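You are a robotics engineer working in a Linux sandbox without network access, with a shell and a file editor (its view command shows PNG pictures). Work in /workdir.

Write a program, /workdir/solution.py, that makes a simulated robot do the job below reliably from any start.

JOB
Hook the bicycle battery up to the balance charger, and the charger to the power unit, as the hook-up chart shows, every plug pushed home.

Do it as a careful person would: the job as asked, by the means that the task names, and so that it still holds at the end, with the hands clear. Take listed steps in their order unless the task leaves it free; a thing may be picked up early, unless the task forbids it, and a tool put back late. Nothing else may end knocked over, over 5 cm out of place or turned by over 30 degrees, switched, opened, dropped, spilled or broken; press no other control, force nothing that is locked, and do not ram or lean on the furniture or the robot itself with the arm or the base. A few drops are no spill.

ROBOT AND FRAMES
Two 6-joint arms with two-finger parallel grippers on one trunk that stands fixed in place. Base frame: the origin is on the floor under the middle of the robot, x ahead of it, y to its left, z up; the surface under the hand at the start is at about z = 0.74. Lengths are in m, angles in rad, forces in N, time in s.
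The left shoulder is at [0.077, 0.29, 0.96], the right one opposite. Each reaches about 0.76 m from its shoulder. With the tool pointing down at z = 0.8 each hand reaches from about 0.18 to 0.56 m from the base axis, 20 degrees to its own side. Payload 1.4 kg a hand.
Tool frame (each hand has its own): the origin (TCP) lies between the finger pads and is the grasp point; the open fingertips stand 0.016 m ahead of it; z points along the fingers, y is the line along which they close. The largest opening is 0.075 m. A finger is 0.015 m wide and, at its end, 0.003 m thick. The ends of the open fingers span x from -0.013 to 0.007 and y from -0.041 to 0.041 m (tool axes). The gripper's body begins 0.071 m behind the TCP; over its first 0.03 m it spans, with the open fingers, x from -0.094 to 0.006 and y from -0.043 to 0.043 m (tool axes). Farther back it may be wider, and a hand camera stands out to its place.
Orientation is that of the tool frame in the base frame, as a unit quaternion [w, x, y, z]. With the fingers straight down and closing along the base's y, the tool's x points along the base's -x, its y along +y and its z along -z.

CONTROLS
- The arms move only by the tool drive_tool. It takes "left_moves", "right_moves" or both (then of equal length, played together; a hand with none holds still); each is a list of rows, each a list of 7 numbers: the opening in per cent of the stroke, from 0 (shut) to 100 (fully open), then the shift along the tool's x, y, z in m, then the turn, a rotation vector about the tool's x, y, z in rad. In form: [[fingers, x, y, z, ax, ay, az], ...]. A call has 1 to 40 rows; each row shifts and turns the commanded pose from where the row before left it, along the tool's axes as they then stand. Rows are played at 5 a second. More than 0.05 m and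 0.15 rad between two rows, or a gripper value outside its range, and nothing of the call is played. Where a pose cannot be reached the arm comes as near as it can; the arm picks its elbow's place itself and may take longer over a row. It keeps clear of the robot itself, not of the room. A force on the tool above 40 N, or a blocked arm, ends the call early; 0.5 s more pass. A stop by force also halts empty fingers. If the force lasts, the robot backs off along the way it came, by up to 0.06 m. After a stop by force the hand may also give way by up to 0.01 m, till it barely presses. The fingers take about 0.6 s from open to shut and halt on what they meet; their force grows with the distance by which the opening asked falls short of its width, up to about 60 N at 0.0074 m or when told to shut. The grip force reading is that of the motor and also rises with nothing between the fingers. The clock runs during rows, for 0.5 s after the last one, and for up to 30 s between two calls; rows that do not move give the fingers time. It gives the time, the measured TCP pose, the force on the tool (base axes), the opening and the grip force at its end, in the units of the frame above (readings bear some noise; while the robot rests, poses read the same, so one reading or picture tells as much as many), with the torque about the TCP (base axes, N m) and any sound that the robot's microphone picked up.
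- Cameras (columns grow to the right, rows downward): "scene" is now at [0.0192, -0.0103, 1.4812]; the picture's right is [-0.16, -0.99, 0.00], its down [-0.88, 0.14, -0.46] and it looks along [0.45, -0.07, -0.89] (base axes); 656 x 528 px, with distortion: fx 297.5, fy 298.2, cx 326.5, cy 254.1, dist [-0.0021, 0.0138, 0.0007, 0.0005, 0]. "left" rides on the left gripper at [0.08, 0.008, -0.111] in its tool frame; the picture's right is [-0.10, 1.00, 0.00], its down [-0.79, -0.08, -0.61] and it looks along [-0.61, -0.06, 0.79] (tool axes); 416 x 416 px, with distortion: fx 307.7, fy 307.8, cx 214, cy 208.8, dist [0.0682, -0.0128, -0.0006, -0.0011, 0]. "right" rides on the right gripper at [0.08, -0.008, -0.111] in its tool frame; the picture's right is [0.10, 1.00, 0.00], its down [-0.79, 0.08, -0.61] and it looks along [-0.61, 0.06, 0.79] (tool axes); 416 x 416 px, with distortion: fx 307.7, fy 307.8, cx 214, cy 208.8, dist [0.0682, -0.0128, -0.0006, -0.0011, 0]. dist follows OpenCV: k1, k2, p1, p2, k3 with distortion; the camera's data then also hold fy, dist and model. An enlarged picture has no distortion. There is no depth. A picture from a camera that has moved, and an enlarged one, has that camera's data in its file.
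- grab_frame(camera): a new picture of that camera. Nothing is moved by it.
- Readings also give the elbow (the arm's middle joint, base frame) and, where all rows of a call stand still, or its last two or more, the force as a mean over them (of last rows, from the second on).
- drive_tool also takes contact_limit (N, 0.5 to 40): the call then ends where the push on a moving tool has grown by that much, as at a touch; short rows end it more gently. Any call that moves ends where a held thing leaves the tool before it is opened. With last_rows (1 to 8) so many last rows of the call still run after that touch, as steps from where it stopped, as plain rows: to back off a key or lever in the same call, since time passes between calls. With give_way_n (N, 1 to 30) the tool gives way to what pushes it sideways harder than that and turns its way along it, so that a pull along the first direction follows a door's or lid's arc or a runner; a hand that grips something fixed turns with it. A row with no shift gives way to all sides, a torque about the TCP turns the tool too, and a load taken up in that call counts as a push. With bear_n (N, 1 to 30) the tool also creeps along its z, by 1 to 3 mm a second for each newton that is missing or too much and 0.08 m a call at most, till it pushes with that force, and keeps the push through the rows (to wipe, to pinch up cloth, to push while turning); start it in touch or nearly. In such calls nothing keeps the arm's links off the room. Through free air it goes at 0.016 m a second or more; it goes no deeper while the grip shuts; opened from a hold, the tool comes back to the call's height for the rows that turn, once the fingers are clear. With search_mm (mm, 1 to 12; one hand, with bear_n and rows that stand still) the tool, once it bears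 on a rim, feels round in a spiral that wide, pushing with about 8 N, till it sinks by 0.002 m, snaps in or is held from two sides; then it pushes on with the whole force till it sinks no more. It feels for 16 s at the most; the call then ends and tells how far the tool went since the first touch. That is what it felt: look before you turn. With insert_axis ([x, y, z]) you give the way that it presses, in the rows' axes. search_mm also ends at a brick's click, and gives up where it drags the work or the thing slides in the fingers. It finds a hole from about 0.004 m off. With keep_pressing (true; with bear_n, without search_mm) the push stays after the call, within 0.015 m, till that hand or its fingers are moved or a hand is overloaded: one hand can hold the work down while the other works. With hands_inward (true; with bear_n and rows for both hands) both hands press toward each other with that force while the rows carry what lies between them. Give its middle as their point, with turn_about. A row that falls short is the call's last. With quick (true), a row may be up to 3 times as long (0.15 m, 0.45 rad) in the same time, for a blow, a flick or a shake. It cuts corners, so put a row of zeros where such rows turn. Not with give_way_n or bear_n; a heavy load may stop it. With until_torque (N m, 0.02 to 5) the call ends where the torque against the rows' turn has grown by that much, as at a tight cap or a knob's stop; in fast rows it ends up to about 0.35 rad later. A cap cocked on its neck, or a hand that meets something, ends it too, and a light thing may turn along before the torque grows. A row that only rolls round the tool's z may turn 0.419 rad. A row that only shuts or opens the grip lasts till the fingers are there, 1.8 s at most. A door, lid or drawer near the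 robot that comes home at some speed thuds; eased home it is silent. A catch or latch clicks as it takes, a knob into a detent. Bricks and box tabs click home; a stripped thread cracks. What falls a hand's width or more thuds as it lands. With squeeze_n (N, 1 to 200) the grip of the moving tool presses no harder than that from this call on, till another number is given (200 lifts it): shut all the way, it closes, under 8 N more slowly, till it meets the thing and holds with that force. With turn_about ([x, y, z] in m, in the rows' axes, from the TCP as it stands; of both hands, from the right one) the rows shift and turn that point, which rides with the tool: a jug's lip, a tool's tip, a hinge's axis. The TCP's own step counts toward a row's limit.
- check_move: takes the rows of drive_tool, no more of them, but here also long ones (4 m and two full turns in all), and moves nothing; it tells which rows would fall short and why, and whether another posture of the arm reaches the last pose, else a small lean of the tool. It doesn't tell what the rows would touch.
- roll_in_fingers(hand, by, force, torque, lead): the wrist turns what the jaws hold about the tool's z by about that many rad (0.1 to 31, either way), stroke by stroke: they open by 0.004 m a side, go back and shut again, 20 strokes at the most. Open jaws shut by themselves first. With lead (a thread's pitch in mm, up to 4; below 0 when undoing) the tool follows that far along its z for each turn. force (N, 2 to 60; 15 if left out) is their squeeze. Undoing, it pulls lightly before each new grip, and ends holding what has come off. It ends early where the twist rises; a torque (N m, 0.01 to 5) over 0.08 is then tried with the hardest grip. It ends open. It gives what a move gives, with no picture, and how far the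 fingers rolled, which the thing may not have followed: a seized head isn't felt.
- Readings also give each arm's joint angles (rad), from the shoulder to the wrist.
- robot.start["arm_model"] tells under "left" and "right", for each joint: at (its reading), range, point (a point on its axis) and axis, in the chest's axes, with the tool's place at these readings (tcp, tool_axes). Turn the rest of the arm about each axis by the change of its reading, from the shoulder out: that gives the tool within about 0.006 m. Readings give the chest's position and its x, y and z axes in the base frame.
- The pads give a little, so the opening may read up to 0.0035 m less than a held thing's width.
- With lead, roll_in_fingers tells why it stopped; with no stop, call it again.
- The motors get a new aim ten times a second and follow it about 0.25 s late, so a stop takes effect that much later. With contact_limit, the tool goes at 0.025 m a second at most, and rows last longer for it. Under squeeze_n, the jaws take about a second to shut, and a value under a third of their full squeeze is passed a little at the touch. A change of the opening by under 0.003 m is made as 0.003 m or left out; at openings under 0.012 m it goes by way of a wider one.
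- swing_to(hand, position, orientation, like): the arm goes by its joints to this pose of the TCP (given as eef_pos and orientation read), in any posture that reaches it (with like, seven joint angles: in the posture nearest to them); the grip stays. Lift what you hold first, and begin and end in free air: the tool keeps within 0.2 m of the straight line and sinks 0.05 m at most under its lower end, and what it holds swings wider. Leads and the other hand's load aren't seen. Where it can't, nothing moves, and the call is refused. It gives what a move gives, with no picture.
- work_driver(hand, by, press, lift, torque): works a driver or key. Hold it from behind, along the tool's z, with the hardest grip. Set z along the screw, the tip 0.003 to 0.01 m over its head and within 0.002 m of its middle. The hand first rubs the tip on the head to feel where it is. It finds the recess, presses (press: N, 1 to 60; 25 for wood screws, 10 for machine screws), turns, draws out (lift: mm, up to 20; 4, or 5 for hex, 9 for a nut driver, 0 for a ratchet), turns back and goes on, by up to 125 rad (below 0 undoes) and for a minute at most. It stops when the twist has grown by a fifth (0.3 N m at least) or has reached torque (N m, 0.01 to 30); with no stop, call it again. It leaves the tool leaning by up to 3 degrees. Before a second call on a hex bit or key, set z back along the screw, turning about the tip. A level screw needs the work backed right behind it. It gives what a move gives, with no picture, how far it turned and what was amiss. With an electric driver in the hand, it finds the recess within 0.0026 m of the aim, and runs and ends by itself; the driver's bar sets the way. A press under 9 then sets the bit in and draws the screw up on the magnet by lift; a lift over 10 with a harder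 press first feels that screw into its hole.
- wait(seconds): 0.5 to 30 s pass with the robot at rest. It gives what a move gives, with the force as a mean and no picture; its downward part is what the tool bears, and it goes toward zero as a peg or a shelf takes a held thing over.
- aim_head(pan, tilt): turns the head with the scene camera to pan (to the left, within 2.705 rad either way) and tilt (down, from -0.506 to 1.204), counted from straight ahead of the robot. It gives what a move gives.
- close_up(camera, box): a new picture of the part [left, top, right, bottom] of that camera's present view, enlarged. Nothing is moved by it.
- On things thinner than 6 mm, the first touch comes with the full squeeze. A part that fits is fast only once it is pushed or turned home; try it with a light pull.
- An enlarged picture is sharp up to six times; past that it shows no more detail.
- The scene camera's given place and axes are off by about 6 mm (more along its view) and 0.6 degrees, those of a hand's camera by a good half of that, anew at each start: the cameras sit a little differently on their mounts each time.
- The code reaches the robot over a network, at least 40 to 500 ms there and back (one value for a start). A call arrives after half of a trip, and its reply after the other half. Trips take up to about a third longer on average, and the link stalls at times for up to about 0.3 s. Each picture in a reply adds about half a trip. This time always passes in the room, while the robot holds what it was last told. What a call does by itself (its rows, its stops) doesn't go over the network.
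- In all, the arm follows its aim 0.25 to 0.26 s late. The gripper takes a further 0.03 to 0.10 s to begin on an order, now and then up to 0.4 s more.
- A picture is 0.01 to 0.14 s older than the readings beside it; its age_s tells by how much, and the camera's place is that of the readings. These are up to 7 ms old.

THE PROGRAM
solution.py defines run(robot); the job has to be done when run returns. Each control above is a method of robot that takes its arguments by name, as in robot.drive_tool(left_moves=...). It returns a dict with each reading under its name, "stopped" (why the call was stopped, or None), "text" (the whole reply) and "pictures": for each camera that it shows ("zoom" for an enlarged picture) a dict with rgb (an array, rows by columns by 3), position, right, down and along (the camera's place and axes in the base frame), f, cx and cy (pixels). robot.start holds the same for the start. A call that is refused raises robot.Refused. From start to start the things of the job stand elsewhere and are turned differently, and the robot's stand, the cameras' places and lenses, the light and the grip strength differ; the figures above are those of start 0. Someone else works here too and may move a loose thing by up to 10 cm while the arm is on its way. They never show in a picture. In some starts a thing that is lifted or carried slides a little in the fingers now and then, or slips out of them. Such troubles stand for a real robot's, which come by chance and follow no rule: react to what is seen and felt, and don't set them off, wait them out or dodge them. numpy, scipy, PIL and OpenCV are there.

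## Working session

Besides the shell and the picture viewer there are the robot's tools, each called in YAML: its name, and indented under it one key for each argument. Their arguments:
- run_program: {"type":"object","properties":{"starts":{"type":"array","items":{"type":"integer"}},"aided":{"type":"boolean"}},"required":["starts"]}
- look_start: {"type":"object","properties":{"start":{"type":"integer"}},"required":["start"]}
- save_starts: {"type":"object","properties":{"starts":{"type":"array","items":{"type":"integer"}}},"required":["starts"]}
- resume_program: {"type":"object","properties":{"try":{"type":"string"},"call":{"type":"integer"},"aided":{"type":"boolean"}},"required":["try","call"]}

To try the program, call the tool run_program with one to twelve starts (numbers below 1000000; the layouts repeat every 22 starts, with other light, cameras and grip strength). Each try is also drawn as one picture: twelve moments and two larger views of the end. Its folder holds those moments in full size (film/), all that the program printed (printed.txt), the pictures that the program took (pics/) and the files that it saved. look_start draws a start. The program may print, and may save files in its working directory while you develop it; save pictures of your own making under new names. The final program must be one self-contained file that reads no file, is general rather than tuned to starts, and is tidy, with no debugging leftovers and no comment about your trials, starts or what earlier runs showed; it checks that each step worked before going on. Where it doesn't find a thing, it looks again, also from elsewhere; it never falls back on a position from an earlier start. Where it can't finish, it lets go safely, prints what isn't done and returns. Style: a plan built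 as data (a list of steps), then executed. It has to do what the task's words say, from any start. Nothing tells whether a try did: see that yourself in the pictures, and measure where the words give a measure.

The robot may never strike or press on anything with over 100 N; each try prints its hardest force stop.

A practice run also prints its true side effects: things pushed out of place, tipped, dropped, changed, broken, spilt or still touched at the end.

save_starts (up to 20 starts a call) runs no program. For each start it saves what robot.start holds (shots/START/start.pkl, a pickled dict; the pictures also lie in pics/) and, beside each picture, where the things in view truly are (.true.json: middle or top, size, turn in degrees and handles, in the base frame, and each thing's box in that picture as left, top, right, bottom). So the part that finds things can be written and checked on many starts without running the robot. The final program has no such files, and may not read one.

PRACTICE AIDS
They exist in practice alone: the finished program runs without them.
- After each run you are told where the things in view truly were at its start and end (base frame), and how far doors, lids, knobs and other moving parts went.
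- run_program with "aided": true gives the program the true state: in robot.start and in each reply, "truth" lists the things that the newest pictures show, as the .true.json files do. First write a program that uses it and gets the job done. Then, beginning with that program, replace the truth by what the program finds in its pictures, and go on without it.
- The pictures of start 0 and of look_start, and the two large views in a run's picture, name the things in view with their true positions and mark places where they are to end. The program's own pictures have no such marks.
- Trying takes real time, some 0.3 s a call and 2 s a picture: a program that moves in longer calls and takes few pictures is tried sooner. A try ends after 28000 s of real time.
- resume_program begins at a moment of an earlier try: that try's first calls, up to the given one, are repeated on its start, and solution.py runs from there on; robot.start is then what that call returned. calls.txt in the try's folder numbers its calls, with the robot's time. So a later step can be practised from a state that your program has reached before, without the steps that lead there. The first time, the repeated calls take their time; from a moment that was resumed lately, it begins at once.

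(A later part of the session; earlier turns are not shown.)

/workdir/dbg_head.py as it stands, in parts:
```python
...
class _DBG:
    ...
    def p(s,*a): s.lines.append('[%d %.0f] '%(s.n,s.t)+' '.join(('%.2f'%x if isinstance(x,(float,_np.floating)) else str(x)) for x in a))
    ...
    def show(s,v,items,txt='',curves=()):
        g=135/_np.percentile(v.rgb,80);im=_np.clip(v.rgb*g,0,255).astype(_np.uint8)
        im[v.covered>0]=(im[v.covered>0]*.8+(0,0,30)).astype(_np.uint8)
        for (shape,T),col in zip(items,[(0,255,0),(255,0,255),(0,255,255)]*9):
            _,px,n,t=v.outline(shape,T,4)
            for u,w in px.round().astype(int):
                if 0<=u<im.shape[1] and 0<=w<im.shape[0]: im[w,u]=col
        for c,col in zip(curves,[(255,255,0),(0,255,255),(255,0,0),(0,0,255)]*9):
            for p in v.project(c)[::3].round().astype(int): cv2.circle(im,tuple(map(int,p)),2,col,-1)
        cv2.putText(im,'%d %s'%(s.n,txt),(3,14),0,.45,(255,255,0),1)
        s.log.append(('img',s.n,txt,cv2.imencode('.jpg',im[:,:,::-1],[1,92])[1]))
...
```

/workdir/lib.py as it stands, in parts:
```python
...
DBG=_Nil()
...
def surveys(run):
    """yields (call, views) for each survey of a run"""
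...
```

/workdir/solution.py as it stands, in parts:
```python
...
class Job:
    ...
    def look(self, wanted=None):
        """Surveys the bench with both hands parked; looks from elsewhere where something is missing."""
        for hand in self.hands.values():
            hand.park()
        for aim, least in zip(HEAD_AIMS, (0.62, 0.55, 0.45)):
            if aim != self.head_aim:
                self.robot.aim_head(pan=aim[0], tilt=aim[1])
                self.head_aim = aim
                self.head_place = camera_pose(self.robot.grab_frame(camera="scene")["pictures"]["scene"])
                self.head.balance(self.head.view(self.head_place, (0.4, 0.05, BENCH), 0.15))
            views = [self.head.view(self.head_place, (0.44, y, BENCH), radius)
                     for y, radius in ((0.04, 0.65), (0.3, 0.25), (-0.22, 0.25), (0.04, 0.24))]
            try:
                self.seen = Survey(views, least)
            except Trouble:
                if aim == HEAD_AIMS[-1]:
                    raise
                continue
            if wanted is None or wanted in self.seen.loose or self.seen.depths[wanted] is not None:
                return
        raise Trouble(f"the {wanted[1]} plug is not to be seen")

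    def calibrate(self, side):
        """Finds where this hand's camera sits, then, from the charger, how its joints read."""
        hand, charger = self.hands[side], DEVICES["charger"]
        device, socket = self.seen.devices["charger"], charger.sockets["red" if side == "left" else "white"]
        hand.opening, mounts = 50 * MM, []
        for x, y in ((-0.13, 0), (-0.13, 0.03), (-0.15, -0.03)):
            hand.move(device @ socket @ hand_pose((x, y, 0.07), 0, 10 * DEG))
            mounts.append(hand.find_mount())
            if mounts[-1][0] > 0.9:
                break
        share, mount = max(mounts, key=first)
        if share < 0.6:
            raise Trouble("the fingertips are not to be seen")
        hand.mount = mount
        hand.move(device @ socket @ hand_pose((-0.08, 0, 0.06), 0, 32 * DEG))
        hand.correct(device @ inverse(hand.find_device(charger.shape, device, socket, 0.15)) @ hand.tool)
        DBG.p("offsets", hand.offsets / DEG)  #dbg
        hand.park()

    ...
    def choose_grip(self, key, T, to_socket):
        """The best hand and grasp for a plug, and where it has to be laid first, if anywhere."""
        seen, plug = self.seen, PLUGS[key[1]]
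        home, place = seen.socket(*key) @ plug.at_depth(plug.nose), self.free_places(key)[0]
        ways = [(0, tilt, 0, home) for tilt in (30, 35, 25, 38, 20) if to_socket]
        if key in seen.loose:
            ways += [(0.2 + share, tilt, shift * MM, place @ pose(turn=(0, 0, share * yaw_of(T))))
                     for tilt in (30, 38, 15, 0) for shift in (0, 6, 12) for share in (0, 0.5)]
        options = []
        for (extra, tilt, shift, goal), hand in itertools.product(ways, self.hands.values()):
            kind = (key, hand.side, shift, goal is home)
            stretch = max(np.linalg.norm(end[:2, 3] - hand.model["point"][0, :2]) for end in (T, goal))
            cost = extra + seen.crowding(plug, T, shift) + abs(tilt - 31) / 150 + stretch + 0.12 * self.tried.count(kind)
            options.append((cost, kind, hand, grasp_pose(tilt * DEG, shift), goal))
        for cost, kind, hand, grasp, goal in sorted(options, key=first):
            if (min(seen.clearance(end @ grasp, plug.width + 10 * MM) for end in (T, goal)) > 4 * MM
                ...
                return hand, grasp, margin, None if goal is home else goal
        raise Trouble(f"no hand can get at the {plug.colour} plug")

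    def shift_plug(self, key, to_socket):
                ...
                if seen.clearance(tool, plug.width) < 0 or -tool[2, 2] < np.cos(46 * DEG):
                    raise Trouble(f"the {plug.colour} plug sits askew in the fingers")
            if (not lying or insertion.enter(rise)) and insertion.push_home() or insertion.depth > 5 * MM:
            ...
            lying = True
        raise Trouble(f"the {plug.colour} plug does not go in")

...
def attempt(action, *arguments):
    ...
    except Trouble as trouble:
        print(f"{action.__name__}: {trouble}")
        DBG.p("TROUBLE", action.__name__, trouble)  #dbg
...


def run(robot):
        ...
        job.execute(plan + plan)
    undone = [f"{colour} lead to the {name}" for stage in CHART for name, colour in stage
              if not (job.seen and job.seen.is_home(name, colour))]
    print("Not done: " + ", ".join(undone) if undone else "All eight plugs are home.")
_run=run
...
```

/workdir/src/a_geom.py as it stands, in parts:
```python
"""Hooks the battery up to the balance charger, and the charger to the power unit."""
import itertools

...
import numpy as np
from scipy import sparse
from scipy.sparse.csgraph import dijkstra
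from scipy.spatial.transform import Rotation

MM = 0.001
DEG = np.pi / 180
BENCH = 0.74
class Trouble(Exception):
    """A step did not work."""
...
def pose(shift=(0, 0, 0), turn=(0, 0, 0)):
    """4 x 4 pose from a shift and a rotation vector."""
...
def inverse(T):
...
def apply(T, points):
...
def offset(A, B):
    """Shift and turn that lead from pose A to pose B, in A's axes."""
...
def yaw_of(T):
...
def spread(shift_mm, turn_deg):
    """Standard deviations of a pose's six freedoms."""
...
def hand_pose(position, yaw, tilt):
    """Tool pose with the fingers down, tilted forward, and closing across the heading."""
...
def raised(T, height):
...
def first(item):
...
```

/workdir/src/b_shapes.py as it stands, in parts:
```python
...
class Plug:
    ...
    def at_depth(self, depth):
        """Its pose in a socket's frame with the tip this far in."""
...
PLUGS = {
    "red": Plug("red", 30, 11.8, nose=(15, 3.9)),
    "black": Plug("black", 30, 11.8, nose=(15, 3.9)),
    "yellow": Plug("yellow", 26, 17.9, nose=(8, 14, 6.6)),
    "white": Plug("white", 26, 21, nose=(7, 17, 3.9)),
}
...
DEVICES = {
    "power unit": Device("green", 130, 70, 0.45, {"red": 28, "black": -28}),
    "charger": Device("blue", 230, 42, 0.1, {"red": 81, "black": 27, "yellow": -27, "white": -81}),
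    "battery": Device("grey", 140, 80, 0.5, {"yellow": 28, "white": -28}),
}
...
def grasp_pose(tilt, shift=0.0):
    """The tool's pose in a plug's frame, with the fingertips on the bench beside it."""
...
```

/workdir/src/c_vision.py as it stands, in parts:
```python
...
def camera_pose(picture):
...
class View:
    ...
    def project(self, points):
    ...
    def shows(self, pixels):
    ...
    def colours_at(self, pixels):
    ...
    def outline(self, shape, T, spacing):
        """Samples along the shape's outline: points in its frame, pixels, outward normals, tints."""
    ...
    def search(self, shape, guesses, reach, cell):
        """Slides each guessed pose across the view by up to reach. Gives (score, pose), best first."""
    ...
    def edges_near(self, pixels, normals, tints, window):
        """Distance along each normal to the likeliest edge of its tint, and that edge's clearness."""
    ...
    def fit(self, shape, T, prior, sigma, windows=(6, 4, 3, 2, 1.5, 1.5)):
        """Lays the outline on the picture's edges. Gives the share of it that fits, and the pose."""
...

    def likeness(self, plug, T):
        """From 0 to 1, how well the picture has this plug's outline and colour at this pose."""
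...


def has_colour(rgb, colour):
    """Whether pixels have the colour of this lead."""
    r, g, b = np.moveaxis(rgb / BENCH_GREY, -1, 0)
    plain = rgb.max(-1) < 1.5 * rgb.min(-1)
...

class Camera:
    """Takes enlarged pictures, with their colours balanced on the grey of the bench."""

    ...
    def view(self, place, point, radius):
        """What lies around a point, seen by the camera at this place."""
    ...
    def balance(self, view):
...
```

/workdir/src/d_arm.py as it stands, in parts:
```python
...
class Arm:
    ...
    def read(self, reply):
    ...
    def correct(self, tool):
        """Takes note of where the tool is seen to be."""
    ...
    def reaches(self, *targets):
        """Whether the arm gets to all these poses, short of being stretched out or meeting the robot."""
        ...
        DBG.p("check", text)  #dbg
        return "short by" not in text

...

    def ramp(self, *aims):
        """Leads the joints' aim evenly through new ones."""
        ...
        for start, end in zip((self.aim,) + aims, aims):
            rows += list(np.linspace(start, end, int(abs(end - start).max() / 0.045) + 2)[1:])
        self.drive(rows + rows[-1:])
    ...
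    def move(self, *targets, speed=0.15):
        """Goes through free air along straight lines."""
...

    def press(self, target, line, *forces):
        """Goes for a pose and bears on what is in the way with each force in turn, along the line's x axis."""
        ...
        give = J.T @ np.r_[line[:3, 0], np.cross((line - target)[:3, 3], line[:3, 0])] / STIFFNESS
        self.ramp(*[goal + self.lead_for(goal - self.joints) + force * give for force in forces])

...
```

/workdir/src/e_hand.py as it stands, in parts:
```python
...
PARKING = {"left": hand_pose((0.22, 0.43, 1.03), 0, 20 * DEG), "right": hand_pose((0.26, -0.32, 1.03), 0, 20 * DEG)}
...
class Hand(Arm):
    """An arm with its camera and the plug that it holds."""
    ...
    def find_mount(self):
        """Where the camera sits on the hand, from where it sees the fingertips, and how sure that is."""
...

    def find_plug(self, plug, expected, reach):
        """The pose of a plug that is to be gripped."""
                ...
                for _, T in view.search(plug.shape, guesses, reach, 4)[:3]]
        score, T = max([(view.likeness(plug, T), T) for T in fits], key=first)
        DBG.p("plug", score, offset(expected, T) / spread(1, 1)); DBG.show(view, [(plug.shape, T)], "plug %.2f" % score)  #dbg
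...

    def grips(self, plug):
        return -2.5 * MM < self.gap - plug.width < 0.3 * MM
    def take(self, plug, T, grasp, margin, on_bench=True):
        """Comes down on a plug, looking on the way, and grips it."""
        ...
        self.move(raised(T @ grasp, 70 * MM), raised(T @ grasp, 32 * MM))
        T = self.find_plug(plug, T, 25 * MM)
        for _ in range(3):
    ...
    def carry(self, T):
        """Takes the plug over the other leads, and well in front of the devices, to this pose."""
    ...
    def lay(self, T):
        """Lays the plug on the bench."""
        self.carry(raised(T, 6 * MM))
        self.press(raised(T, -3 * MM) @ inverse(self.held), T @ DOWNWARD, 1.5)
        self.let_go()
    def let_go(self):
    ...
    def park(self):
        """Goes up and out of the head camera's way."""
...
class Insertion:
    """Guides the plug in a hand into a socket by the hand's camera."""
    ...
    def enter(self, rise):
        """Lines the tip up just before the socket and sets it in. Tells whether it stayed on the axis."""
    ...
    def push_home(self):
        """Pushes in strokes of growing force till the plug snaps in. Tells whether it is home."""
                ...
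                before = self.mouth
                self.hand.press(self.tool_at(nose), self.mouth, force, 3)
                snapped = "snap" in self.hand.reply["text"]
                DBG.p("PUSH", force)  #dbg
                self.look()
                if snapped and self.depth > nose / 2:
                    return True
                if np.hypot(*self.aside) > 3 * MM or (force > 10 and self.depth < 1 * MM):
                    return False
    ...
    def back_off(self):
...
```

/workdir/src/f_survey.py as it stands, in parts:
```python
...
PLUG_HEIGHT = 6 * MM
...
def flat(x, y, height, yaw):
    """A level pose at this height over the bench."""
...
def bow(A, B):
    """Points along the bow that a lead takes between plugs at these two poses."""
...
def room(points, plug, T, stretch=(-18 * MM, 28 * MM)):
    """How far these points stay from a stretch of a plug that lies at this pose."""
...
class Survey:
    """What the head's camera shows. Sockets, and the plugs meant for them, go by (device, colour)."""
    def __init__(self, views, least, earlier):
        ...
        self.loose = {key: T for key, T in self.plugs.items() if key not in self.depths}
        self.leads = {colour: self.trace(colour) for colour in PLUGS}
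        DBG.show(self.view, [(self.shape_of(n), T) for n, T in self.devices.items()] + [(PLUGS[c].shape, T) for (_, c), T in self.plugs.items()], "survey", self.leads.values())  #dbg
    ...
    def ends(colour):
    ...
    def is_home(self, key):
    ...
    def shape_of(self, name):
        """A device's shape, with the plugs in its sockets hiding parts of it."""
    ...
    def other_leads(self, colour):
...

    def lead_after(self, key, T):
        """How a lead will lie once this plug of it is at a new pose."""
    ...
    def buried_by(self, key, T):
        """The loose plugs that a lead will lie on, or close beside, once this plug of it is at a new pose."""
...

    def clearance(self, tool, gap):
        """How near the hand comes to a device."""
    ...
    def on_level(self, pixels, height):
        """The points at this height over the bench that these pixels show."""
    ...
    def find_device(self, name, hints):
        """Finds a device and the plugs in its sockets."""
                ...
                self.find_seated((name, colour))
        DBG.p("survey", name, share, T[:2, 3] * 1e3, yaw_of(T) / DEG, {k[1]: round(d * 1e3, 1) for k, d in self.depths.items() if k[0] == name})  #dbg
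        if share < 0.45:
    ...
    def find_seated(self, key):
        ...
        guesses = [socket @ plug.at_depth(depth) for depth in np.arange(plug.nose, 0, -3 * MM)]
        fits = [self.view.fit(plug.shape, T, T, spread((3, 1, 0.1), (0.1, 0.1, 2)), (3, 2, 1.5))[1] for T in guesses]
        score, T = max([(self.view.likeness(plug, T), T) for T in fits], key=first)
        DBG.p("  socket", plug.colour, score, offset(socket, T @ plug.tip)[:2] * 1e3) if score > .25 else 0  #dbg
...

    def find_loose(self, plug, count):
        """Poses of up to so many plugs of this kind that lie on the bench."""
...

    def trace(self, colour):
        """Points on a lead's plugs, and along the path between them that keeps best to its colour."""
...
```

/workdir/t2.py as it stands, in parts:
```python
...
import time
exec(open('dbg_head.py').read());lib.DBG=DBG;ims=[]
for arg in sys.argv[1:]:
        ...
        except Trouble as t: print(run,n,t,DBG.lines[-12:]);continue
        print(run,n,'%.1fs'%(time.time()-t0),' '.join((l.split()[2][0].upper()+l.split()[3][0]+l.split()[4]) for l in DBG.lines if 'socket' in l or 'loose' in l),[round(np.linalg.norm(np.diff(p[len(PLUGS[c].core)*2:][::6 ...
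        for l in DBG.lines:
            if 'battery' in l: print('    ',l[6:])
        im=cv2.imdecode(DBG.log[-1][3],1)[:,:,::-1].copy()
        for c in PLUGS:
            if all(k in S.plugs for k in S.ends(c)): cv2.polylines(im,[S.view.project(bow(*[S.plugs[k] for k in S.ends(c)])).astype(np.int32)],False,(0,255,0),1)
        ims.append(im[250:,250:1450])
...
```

View /workdir/v/a.png

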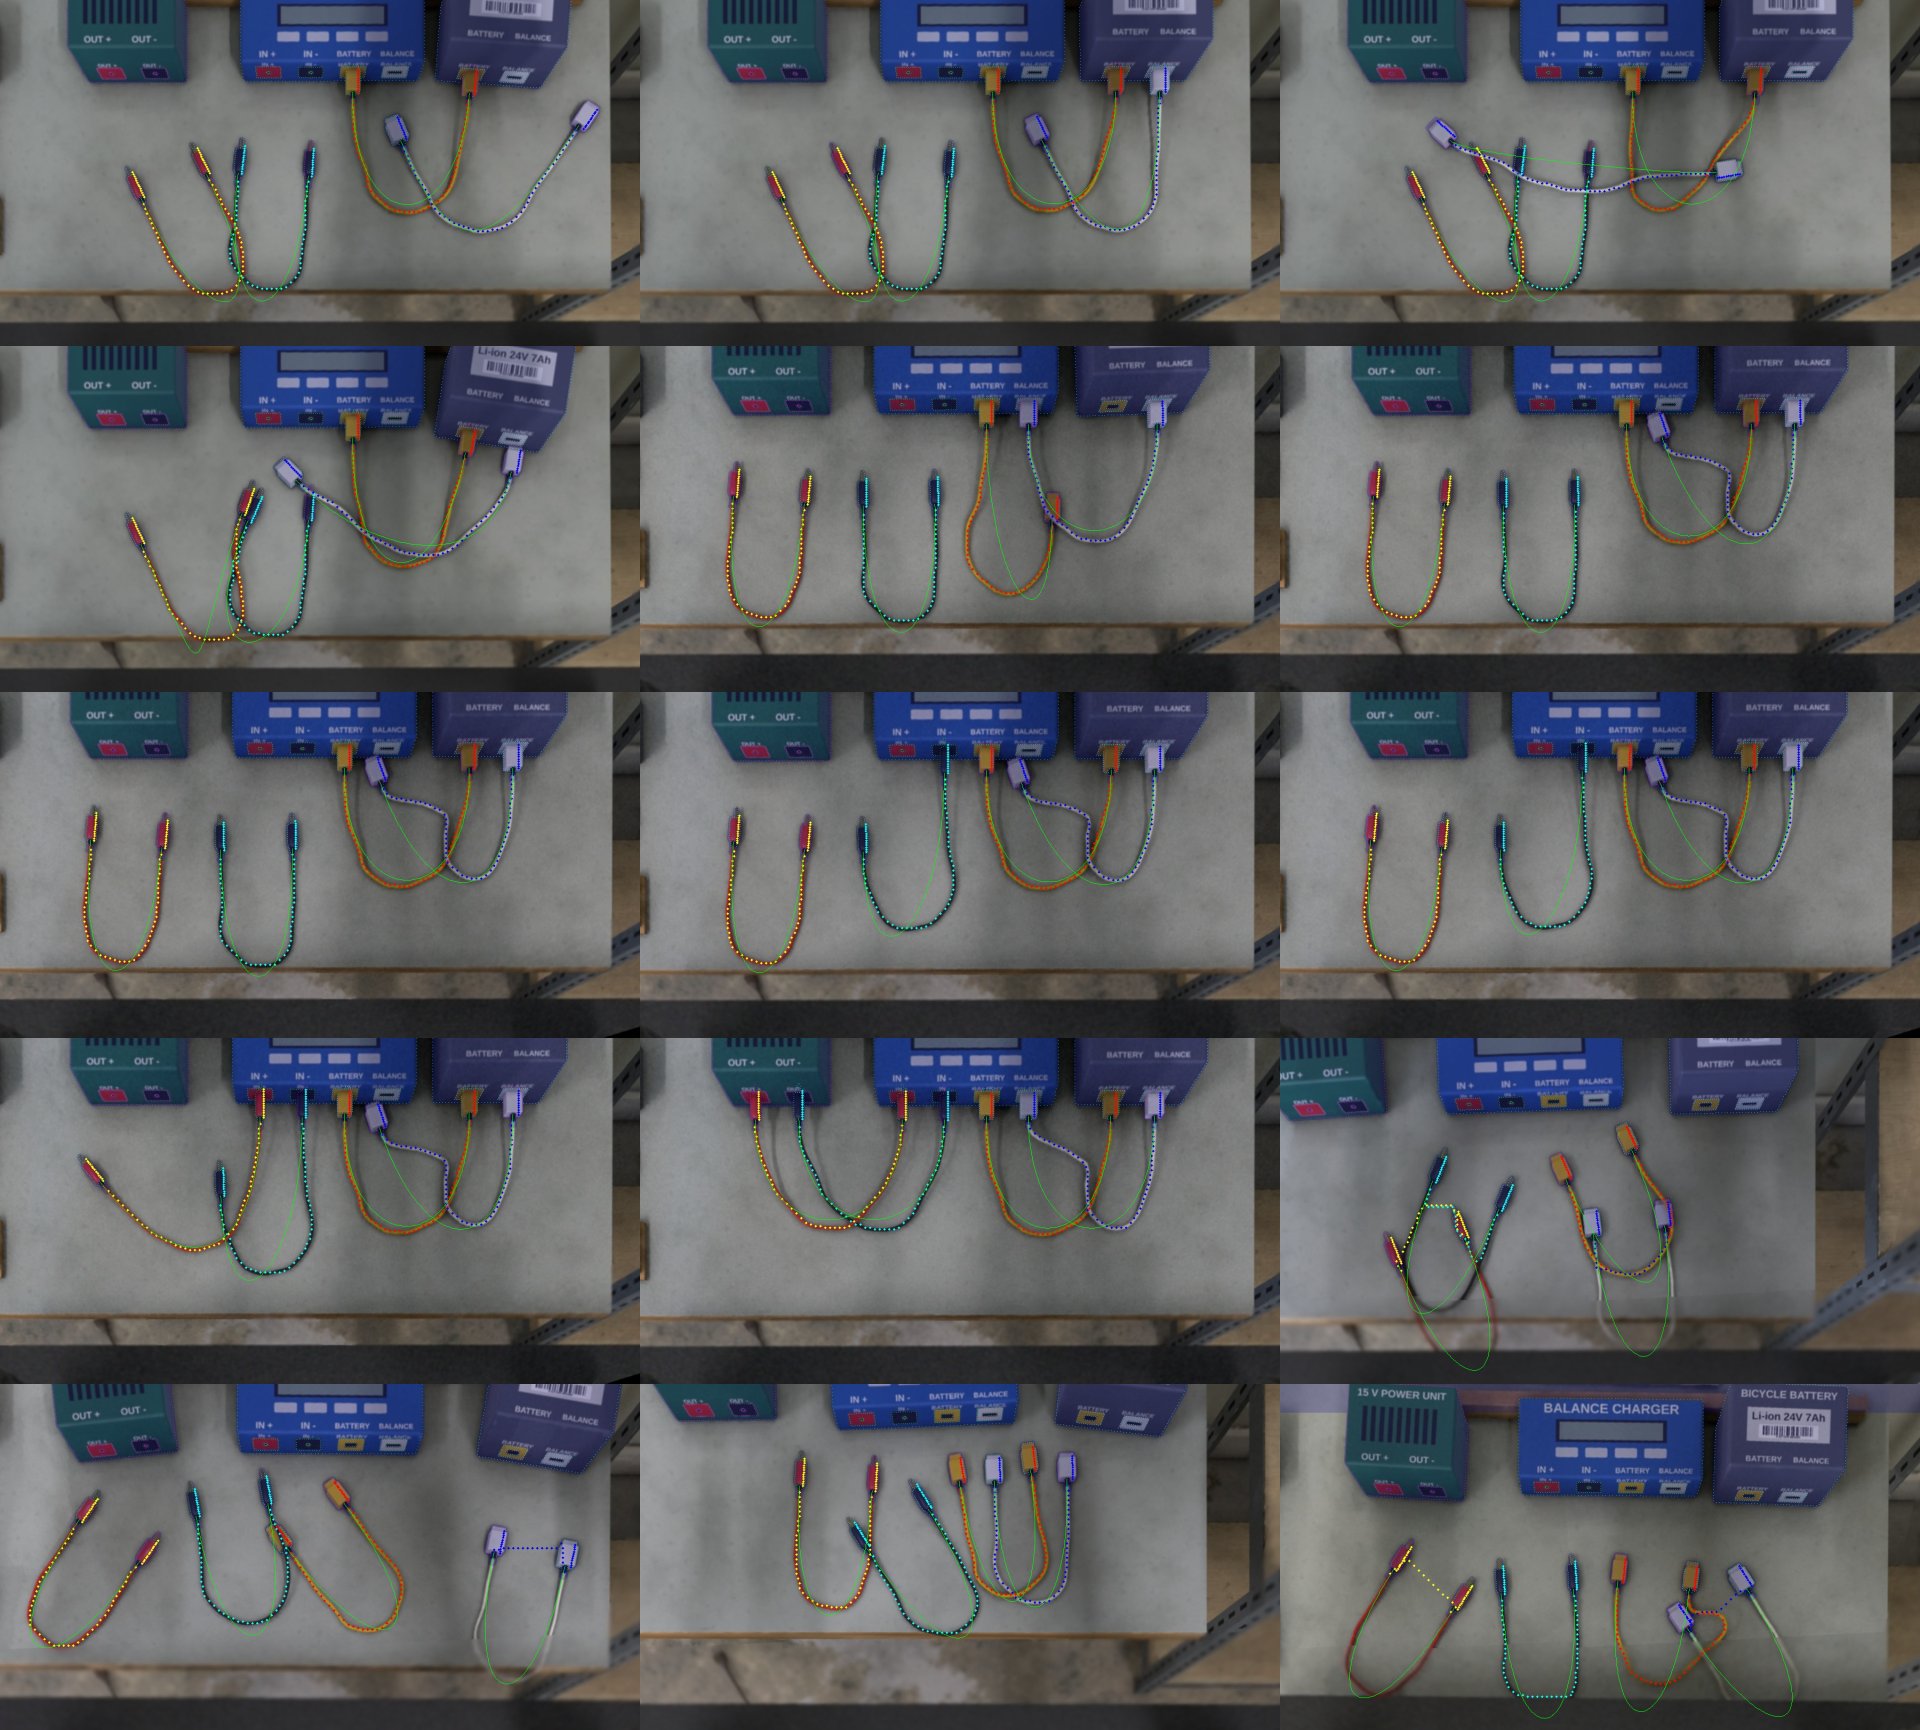

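```bash
cd /workdir && rm v/a.png; cat > ed.py <<'E'
def sub(f,a,b):
    f='/workdir/'+f;s=open(f).read(); assert s.count(a)==1,(f,a,s.count(a)); open(f,'w').write(s.replace(a,b))
def cut(f,a,b,new):
    f='/workdir/'+f;s=open(f).read(); assert s.count(a)==1,(f,a,s.count(a)); i=s.index(a);j=s.index(b,i+1) if b else len(s); open(f,'w').write(s[:i]+new+s[j:])
E
python3 - <<'E'
from ed import *
sub('src/a_geom.py','from scipy import sparse\nfrom scipy.sparse.csgraph import dijkstra\n','')
sub('src/f_survey.py','{colour: self.trace(colour) for colour in PLUGS}','self.find_leads()')
cut('src/f_survey.py','    def trace(',None,'''    def find_leads(self):
        """For each colour, points all over its lead and its plugs."""
        rgb = self.view.rgb[::3, ::3]
        light = rgb.mean(2) / (cv2.medianBlur(rgb.mean(2).clip(0, 255).astype(np.uint8), 15) + 1.0)
        plain, free = rgb.max(2) < 1.4 * rgb.min(2) + 5, self.view.covered[::3, ::3] == 0
        marks = {"red": has_colour(rgb, "red"), "black": plain & (light < 0.55),
                 "yellow": has_colour(rgb, "yellow"), "white": plain & (light > 1.22)}
        return {colour: np.vstack([self.on_level(3 * np.argwhere(mark & free)[:, ::-1], 9 * MM)]
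                                  + [apply(T, PLUGS[colour].core * 1.4)
                                     for key, T in self.plugs.items() if key[1] == colour])
                for colour, mark in marks.items()}
''')
sub('dbg_head.py','v.project(c)[::3]','v.project(c)')
s=open('t2.py').read();s=s.replace(",[round(np.linalg.norm(np.diff(p[len(PLUGS[c].core)*2:][::6],axis=0),axis=1).sum()*1e3) for c,p in S.leads.items()]","").replace("if 'battery' in l","if 0").replace("if all(k in","if 0 and all(k in");open('t2.py','w').write(s)
E
python3 t2.py 015_start0:156,327 015_start1:144,488 007_start{2,3,4,5,7,8,9,10} >/dev/null
```

```text
(no output)
```

View /workdir/v/a.png

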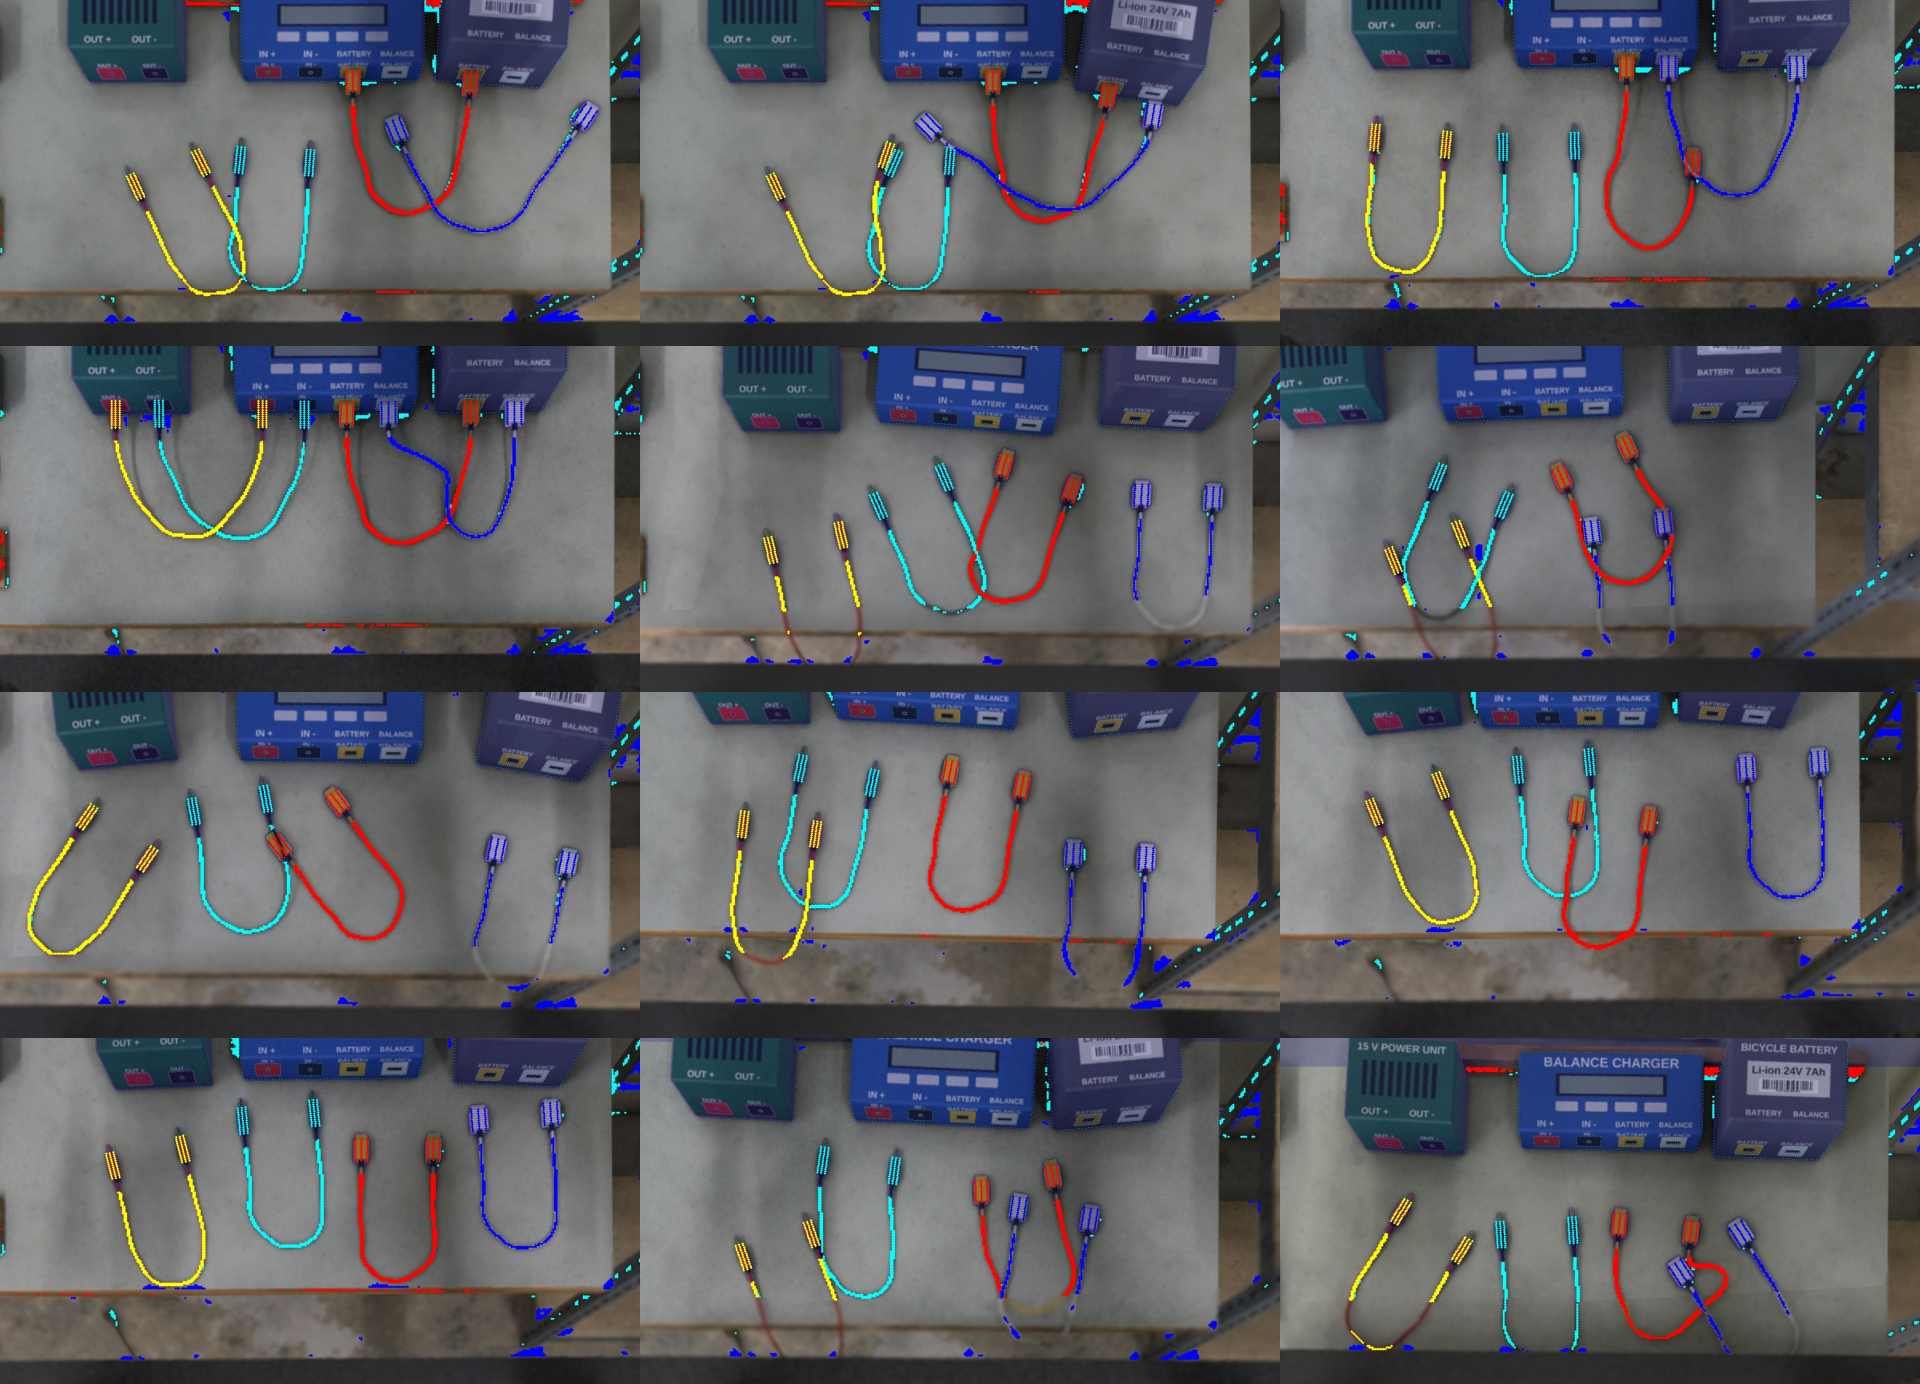

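```bash
cd /workdir && python3 - <<'E'
from ed import *
cut('src/f_survey.py','        return {colour: np.vstack([self.on_level',None,'''        leads = {}
        for colour, mark in marks.items():
            blobs = cv2.connectedComponents(cv2.dilate(np.uint8(mark & free), np.ones((2, 2))))[1] * (mark & free)
            pixels = 3 * np.argwhere((blobs > 0) & (np.bincount(blobs.ravel())[blobs] > 16))[:, ::-1]
            leads[colour] = np.vstack([self.on_level(pixels, 9 * MM)] + [
                apply(T, PLUGS[colour].core * 1.4) for key, T in self.plugs.items() if key[1] == colour])
        return leads
''')
sub('src/f_survey.py','''    def lead_after(self''','''    def touching(self, key):
        """The colours of the other leads that lie on this loose plug or hard beside it."""
        return [colour for colour, points in self.leads.items()
                if colour != key[1] and key in self.loose and room(points, PLUGS[key[1]], self.loose[key]) < 6 * MM]

    def lead_after(self''')
cut('src/f_survey.py','        fits = [self.view.fit(plug.shape, T, T, spread((3, 1, 0.1)','    def find_loose','''        fits = [self.view.fit(plug.shape[1:], T, T, spread((3, 1, 0.1), (0.1, 0.1, 2)), (3, 2, 1.5)) for T in guesses]
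        score, T = max([(self.view.likeness(plug.shape[1:], T) * self.view.colouring(plug, T), T) for _, T in fits],
                       key=first)
        depth = offset(socket, T @ plug.tip)[0]
        DBG.p("  socket", plug.colour, score, offset(socket, T @ plug.tip)[:2] * 1e3) if score > .2 else 0  #dbg
        if score > 0.42 and depth > -2 * MM:
            self.plugs[key], self.depths[key] = T, depth

''')
sub('src/f_survey.py','''max([(self.view.likeness(plug, T), T) for T in fits], key=first)''','''max([(self.view.likeness(plug.shape, T) * self.view.colouring(plug, T), T) for T in fits],
                           key=first)''')
sub('src/f_survey.py','round(d * 1e3, 1)','round(float(d) * 1e3, 1)')
cut('src/c_vision.py','    def likeness(','\n\ndef has_colour','''    def likeness(self, shape, T):
        """From 0 to 1, how well the picture has this shape's outline at this pose."""
        _, pixels, normals, tints = self.outline(shape, T, 2)
        distance, clear = self.edges_near(pixels, normals, tints, 1.5)
        return np.mean((abs(distance) < 1.3) * np.minimum(2 * clear, 1) * self.shows(pixels))

    def colouring(self, plug, T):
        """From 0 to 1, how well the picture has this plug's colour at this pose."""
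        return np.sqrt(np.mean(has_colour(self.colours_at(self.project(apply(T, plug.core))), plug.colour)))
''')
# arm
sub('src/d_arm.py','def ramp(self, *aims):','def ramp(self, *aims, pace=0.045):')
sub('src/d_arm.py','.max() / 0.045) + 2)','.max() / pace) + 2)')
sub('src/d_arm.py','def press(self, target, line, *forces):','def press(self, target, line, *forces, pace=0.005):')
sub('src/d_arm.py','for force in forces])','for force in forces], pace=pace)')
sub('src/d_arm.py','return "short by" not in text','return "every row is in reach" in text')
# hand
cut('src/e_hand.py','        score, T = max([(view.likeness(plug, T)','    def grips(','''        score, T = max([(view.likeness(plug.shape, T) * (0.6 + 0.4 * view.colouring(plug, T)), T) for T in fits],
                       key=first)
        DBG.p("plug", score, offset(expected, T) / spread(1, 1)); DBG.show(view, [(plug.shape, T)], "plug %.2f" % score)  #dbg
        if score < least:
            raise Trouble(f"the {plug.colour} plug is not where it was seen")
        return T

    def find_held(self):
        """Measures how the plug sits between the fingers, and follows it if it has slid."""
        shape, expected = self.plug.shape, self.tool @ self.held
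        view = self.view(expected, 30 * MM)
        guesses = [expected @ pose((x * MM, 0, 0), (0, pitch * DEG, 0)) for pitch in range(-24, 25, 4) for x in (-5, 0, 5)]
        slid_share, slid = max([view.fit(shape, guess, expected, spread((1, 0.5, 1), (0.3, 5, 0.3)))
                                for _, guess in view.search(shape, guesses, 10 * MM, 3)[:3]], key=first)
        share, T = max([view.fit(shape, guess, expected, spread((2, 0.5, 0.05), (0.3, 3, 0.3)))
                        for guess in [slid] + [expected @ pose((x * MM, 0, 0)) for x in (-3, 0, 3)]], key=first)
        DBG.p("held", share, offset(expected, T) / spread(1, 1), "slid", slid_share, offset(expected, slid) / spread(1, 1), self.gap * 1e3)  #dbg
        if slid_share > share + 0.12:
            share, T = slid_share, slid
            DBG.p("SLID")  #dbg
        DBG.show(view, [(shape, T)], "held %.2f" % share)  #dbg
        if share < 0.4 or not self.grips(self.plug):
            raise Trouble(f"the {self.plug.colour} plug has slipped")
        self.held = inverse(self.tool) @ T

''')
sub('src/e_hand.py','def find_plug(self, plug, expected, reach):','def find_plug(self, plug, expected, reach, least=0.3):')
sub('src/e_hand.py','self.find_plug(plug, T, 25 * MM)','self.find_plug(plug, T, 25 * MM, 0.42)')
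sub('src/e_hand.py','''        self.carry(raised(T, 6 * MM))
''','''        if np.linalg.norm((self.tool @ self.held - T)[:2, 3]) > 50 * MM:
            self.carry(raised(T, 6 * MM))
        else:
            self.move(raised(T, 6 * MM) @ inverse(self.held), speed=0.04)
''')
sub('src/e_hand.py','self.mouth, force, 3)','self.mouth, force, 3, pace=0.045)')
sub('src/e_hand.py','''                snapped = "snap" in self.hand.reply["text"]
                DBG.p("PUSH", force)  #dbg
                self.look()
                if snapped and self.depth > nose / 2:
                    return True
''','''                DBG.p("PUSH", force)  #dbg
                if "snap" in self.hand.reply["text"]:
                    return True
                self.look()
''')
E
cat > src/g_job.py <<'E'


# ---------------------------------------------------------------- the job

BATTERY_LEADS, POWER_LEADS = ("yellow", "white"), ("red", "black")
HEAD_AIMS = [(0.05, 1.0), (0.3, 0.9), (-0.2, 1.1)]
ATTEMPTS = 3            # at each step of the plan
MOVES = 12              # of plugs, in one attempt at connecting leads


def distance(A, B):
    return np.linalg.norm((A - B)[:2, 3])


def lack(space, wanted):
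    return max(0.0, 1 - space / wanted)


class Job:
    def __init__(self, robot):
        self.robot, self.head = robot, Camera(robot, "scene")
        self.hands = {side: Hand(robot, side) for side in PARKING}
        self.head_aim, self.head_place, self.seen = None, None, None
        self.tries = collections.Counter()

    def raise_arm(self, side):
        hand = self.hands[side]
        hand.move(hand_pose((*hand.tool[:2, 3], PARKING[side][2, 3]), 0, 15 * DEG), PARKING[side])

    def look(self, wanted=()):
        """Surveys the bench with both hands parked; looks from elsewhere where something is missing."""
        for hand in self.hands.values():
            hand.park()
        for aim, least in zip(HEAD_AIMS, (0.62, 0.55, 0.45)):
            if aim != self.head_aim:
                self.robot.aim_head(pan=aim[0], tilt=aim[1])
                self.head_aim = aim
                self.head_place = camera_pose(self.robot.grab_frame(camera="scene")["pictures"]["scene"])
                self.head.balance(self.head.view(self.head_place, (0.4, 0.05, BENCH), 0.15))
            views = [self.head.view(self.head_place, (0.44, y, BENCH), radius)
                     for y, radius in ((0.04, 0.65), (0.3, 0.25), (-0.22, 0.25), (0.04, 0.24))]
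            try:
                self.seen = Survey(views, least, self.seen)
            except Trouble:
                if aim == HEAD_AIMS[-1]:
                    raise
                continue
            if all(key in self.seen.plugs for key in wanted):
                return

    def calibrate(self, side):
        """Finds where this hand's camera sits, then, from the charger, how its joints read."""
        hand, charger = self.hands[side], DEVICES["charger"]
        device, socket = self.seen.devices["charger"], charger.sockets["red" if side == "left" else "white"]
        hand.opening, mounts = 50 * MM, []
        for x, y in ((-0.13, 0), (-0.13, 0.03), (-0.15, -0.03)):
            hand.move(device @ socket @ hand_pose((x, y, 0.07), 0, 10 * DEG))
            mounts.append(hand.find_mount())
            if mounts[-1][0] > 0.85:
                break
        share, mount = max(mounts, key=first)
        if share < 0.6:
            raise Trouble("the fingertips are not to be seen")
        hand.mount = mount
        hand.move(device @ socket @ hand_pose((-0.08, 0, 0.06), 0, 32 * DEG))
        hand.correct(device @ inverse(hand.find_device(charger.shape, device, socket, 0.15)) @ hand.tool)
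        DBG.p("offsets", hand.offsets / DEG)  #dbg
        hand.park()

    def free_places(self, key):
        """Poses on the bench where a plug could be laid clear of the leads, now and later; the best first."""
        seen, plug, T = self.seen, PLUGS[key[1]], self.seen.plugs[key]
        others = [colour for colour in PLUGS if colour != key[1]]
        later = np.vstack([bow(*map(seen.home, seen.ends(colour))) for colour in others]
                          + [seen.lead_after(other, seen.home(other)) for other in seen.loose if other[1] in others])
        now, toll = seen.other_leads(key[1]), 20 if seen.touching(key) else 0

        def cost(place):
            span = np.linalg.norm(np.subtract(*seen.lead_after(key, place)[[0, -1]]))
            return (4 * lack(room(now, plug, place), 22 * MM) + 2 * lack(room(later, plug, place), 22 * MM)
                    + len(seen.buried_by(key, place)) + 20 * abs(span - np.clip(span, 0.07, 0.22))
                    + toll * max(distance(T, place) - 40 * MM, 0) + 2 * distance(T, place)
                    + 2 * distance(place, seen.home(key)))

        front = min(seen.socket(end)[0, 3] for colour in PLUGS for end in seen.ends(colour))
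        return sorted((flat(front - back * MM, T[1, 3] + aside * MM, PLUG_HEIGHT, 0)
                       for back in range(60, 140, 15) for aside in range(-150, 151, 10)), key=cost)

    def choose_grip(self, key, to_socket):
        """The best hand and grasp for a plug, the room for the fingers, and where it is to be laid, if anywhere."""
        seen, plug, T, home = self.seen, PLUGS[key[1]], self.seen.plugs[key], self.seen.home(key)
        ways = [(0, tilt, 0, home) for tilt in (30, 35, 25, 38, 20) if to_socket]
        if key in seen.loose:
            ways += [(0.4 + 0.2 * rank + share, tilt, shift * MM, place @ pose(turn=(0, 0, share * yaw_of(T))))
                     for rank, place in enumerate(self.free_places(key)[:2])
                     for tilt in (30, 38, 15, 0) for shift in (0, 6, 12) for share in (0, 0.5)]
        options = []
        for (extra, tilt, shift, goal), hand in itertools.product(ways, self.hands.values()):
            kind = (key, hand.side, shift, goal is home)
            space = room(seen.other_leads(key[1]), plug, T, (shift - 12 * MM, shift + 7 * MM))
            stretch = max(np.linalg.norm(end[:2, 3] - hand.model["point"][0, :2]) for end in (T, goal))
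            cost = extra + 0.3 * lack(space, 10 * MM) + abs(tilt - 31) / 150 + stretch + 0.15 * self.tries[kind]
            options.append((cost, kind, hand, grasp_pose(tilt * DEG, shift), space, goal))
        for cost, kind, hand, grasp, space, goal in sorted(options, key=first):
            if (min(seen.clearance(end @ grasp, plug.width + 10 * MM) for end in (T, goal)) > 4 * MM
                    and hand.reaches(raised(T @ grasp, 45 * MM), pose((-8 * MM, 0, 0)) @ T @ grasp, goal @ grasp)):
                self.tries[kind] += 1
                DBG.p("CHOICE", kind, "tilt", np.arcsin(grasp[0, 2]) / DEG, "cost", cost, "space", space * 1e3, T[:2, 3] * 1e3, yaw_of(T) / DEG, "->", goal[:2, 3] * 1e3)  #dbg
                return hand, grasp, space, None if goal is home else goal
        raise Trouble(f"no hand can get at the {plug.colour} plug")

    def shift_plug(self, key, to_socket):
        """Takes the plug that is meant for a socket into it, or to a free place."""
        seen, plug, lying = self.seen, PLUGS[key[1]], key in self.seen.loose
        self.tries[key, to_socket] += 1
        hand, grasp, space, place = self.choose_grip(key, to_socket)
        hand.take(plug, seen.plugs[key], grasp, np.clip(space - 5 * MM, 3 * MM, 6 * MM), lying)
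        if place is not None:
            hand.lay(place)
            return
        if lying:
            hand.carry(raised(seen.socket(key) @ plug.at_depth(-40 * MM), 8 * MM))
        insertion = Insertion(hand, seen.shape_of(key[0]), seen.devices[key[0]], DEVICES[key[0]].sockets[key[1]])
        for rise in (0, 0, 1.2 * MM, -1.2 * MM):
            if lying:
                hand.find_held()
                tool = seen.home(key) @ inverse(hand.held)
                DBG.p("clearance", seen.clearance(tool, plug.width) * 1e3)  #dbg
                if seen.clearance(tool, plug.width) < 0 or -tool[2, 2] < np.cos(46 * DEG):
                    raise Trouble(f"the {plug.colour} plug sits askew in the fingers")
            if (not lying or insertion.enter(rise)) and insertion.push_home() or insertion.depth > 5 * MM:
                hand.let_go()
                return
            DBG.p("MISSED")  #dbg
            insertion.back_off()
            lying = True
        raise Trouble(f"the {plug.colour} plug does not go in")

    def in_the_way(self, key):
        """The plugs to be laid aside before this one goes to its socket; it may be one of them itself."""
        seen, touching = self.seen, self.seen.touching(key)
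        handles = [other for other, T in seen.loose.items() if other[1] in touching and not seen.touching(other)
                   and distance(T, seen.plugs[key]) < 0.09 and not self.tries[other, False]]
        handles.sort(key=lambda other: distance(seen.plugs[other], seen.plugs[key]))
        plugs = handles + ([key] if touching else []) + seen.buried_by(key, seen.home(key))
        return [other for other in plugs if self.tries[other, False] < 3]

    def next_move(self, keys):
        """Of these plugs, the one with least in its way goes first."""
        def effort(key):
            return (len(self.in_the_way(key)) + len(self.seen.touching(key)) + 0.3 * self.tries[key, True]
                    + distance(self.seen.plugs[key], self.seen.home(key)))

        DBG.p("efforts", [(k[0][0] + k[1][0], round(float(effort(k)), 2)) for k in keys])  #dbg
        if not keys:
            raise Trouble("a plug is not to be seen")
        key = min(keys, key=effort)
        in_the_way = self.in_the_way(key)
        return (in_the_way[0], False) if in_the_way else (key, True)

    def undone(self, colours):
        return [key for colour in colours for key in Survey.ends(colour) if not (self.seen and self.seen.is_home(key))]

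    def connect(self, colours):
        """Moves plug after plug till the head's camera shows both ends of these leads home."""
        for _ in range(MOVES):
            keys = self.undone(colours)
            if not keys:
                return
            if not self.attempt(self.shift_plug, *self.next_move([key for key in keys if key in self.seen.plugs])):
                self.release()
            self.look([key for colour in colours for key in Survey.ends(colour)])
        if self.undone(colours):
            raise Trouble("not every plug is home yet")

    def release(self):
        """Lays down what a hand holds, and opens the fingers."""
        for hand in self.hands.values():
            if hand.plug and hand.gap > 5 * MM:
                T = hand.tool @ hand.held
                front = min(device[0, 3] for device in self.seen.devices.values())
                self.attempt(hand.lay, flat(min(T[0, 3], front - 60 * MM), T[1, 3], PLUG_HEIGHT, yaw_of(T)))
            if hand.opening == 0:
                self.attempt(hand.let_go)

    def attempt(self, action, *arguments):
        try:
            action(*arguments)
        except (Trouble, self.robot.Refused) as trouble:
            print(f"{action.__name__}: {trouble}")
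            DBG.p("TROUBLE", action.__name__, trouble)  #dbg
            return False
        return True

    def execute(self, plan):
        """Takes the steps in turn, each till it has worked; gives up at one that doesn't."""
        for step in plan:
            DBG.p("STEP", step[0].__name__, *step[1:])  #dbg
            for _ in range(ATTEMPTS):
                if self.attempt(*step):
                    break
                self.release()
                self.attempt(self.look)
            else:
                return


def run(robot):
    job = Job(robot)
    plan = [
        (job.raise_arm, "left"),
        (job.raise_arm, "right"),
        (job.look,),
        (job.calibrate, "left"),
        (job.calibrate, "right"),
        (job.look,),
        (job.connect, BATTERY_LEADS),
        (job.connect, POWER_LEADS + BATTERY_LEADS),
    ]
    job.execute(plan)
    undone = [f"{colour} lead to the {name}" for name, colour in job.undone(PLUGS)]
    print("Not done: " + ", ".join(undone) if undone else "All eight plugs are home.")
E
sed -i 's/^import itertools/import collections\nimport itertools/' src/a_geom.py
python3 t2.py 015_start0:327 015_start1:362,488; python3 - <<'E'
import lib
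from lib import *
exec(open('dbg_head.py').read());lib.DBG=DBG
for n,v in surveys('015_start1'):
    if n in (488,):
        S=Survey(v,.62,None);print('\n'.join(l for l in DBG.lines if 'survey' in l))
E
```

```text
015_start0 327 6.9s Sy0.82 Sy0.82 Sy0.79 Sw0.32 Sy0.79 Sw0.32 Lr0.99 Lr0.82 Lb0.85 Lb0.65 Lw0.82 Lw0.77
015_start1 362 5.3s Sr0.86 Sb0.58 Sy0.86 Sr0.85 Sb0.58 Sy0.86 Sy0.83 Sw0.98 Sy0.83 Sw0.98 Lr1.00 Lb0.95 Lw0.81
015_start1 488 3.2s Sr0.84 Sb0.61 Sy0.91 Sw0.88 Sr0.84 Sb0.61 Sy0.91 Sw0.88 Sr0.78 Sb0.61 Sr0.78 Sb0.61 Sy0.82 Sw0.94 Sy0.82 Sw0.94
[0 0] survey charger 1.00 [518.25 -21.56] 0.18 {'red': 15.5, 'black': 15.0, 'yellow': 7.9, 'white': 7.1}
[0 0] survey power unit 0.99 [518.94 221.33] 0.03 {'red': 15.9, 'black': 17.0}
[0 0] survey battery 0.82 [ 518.13 -235.95] 0.00 {'yellow': 8.2, 'white': 6.8}
```

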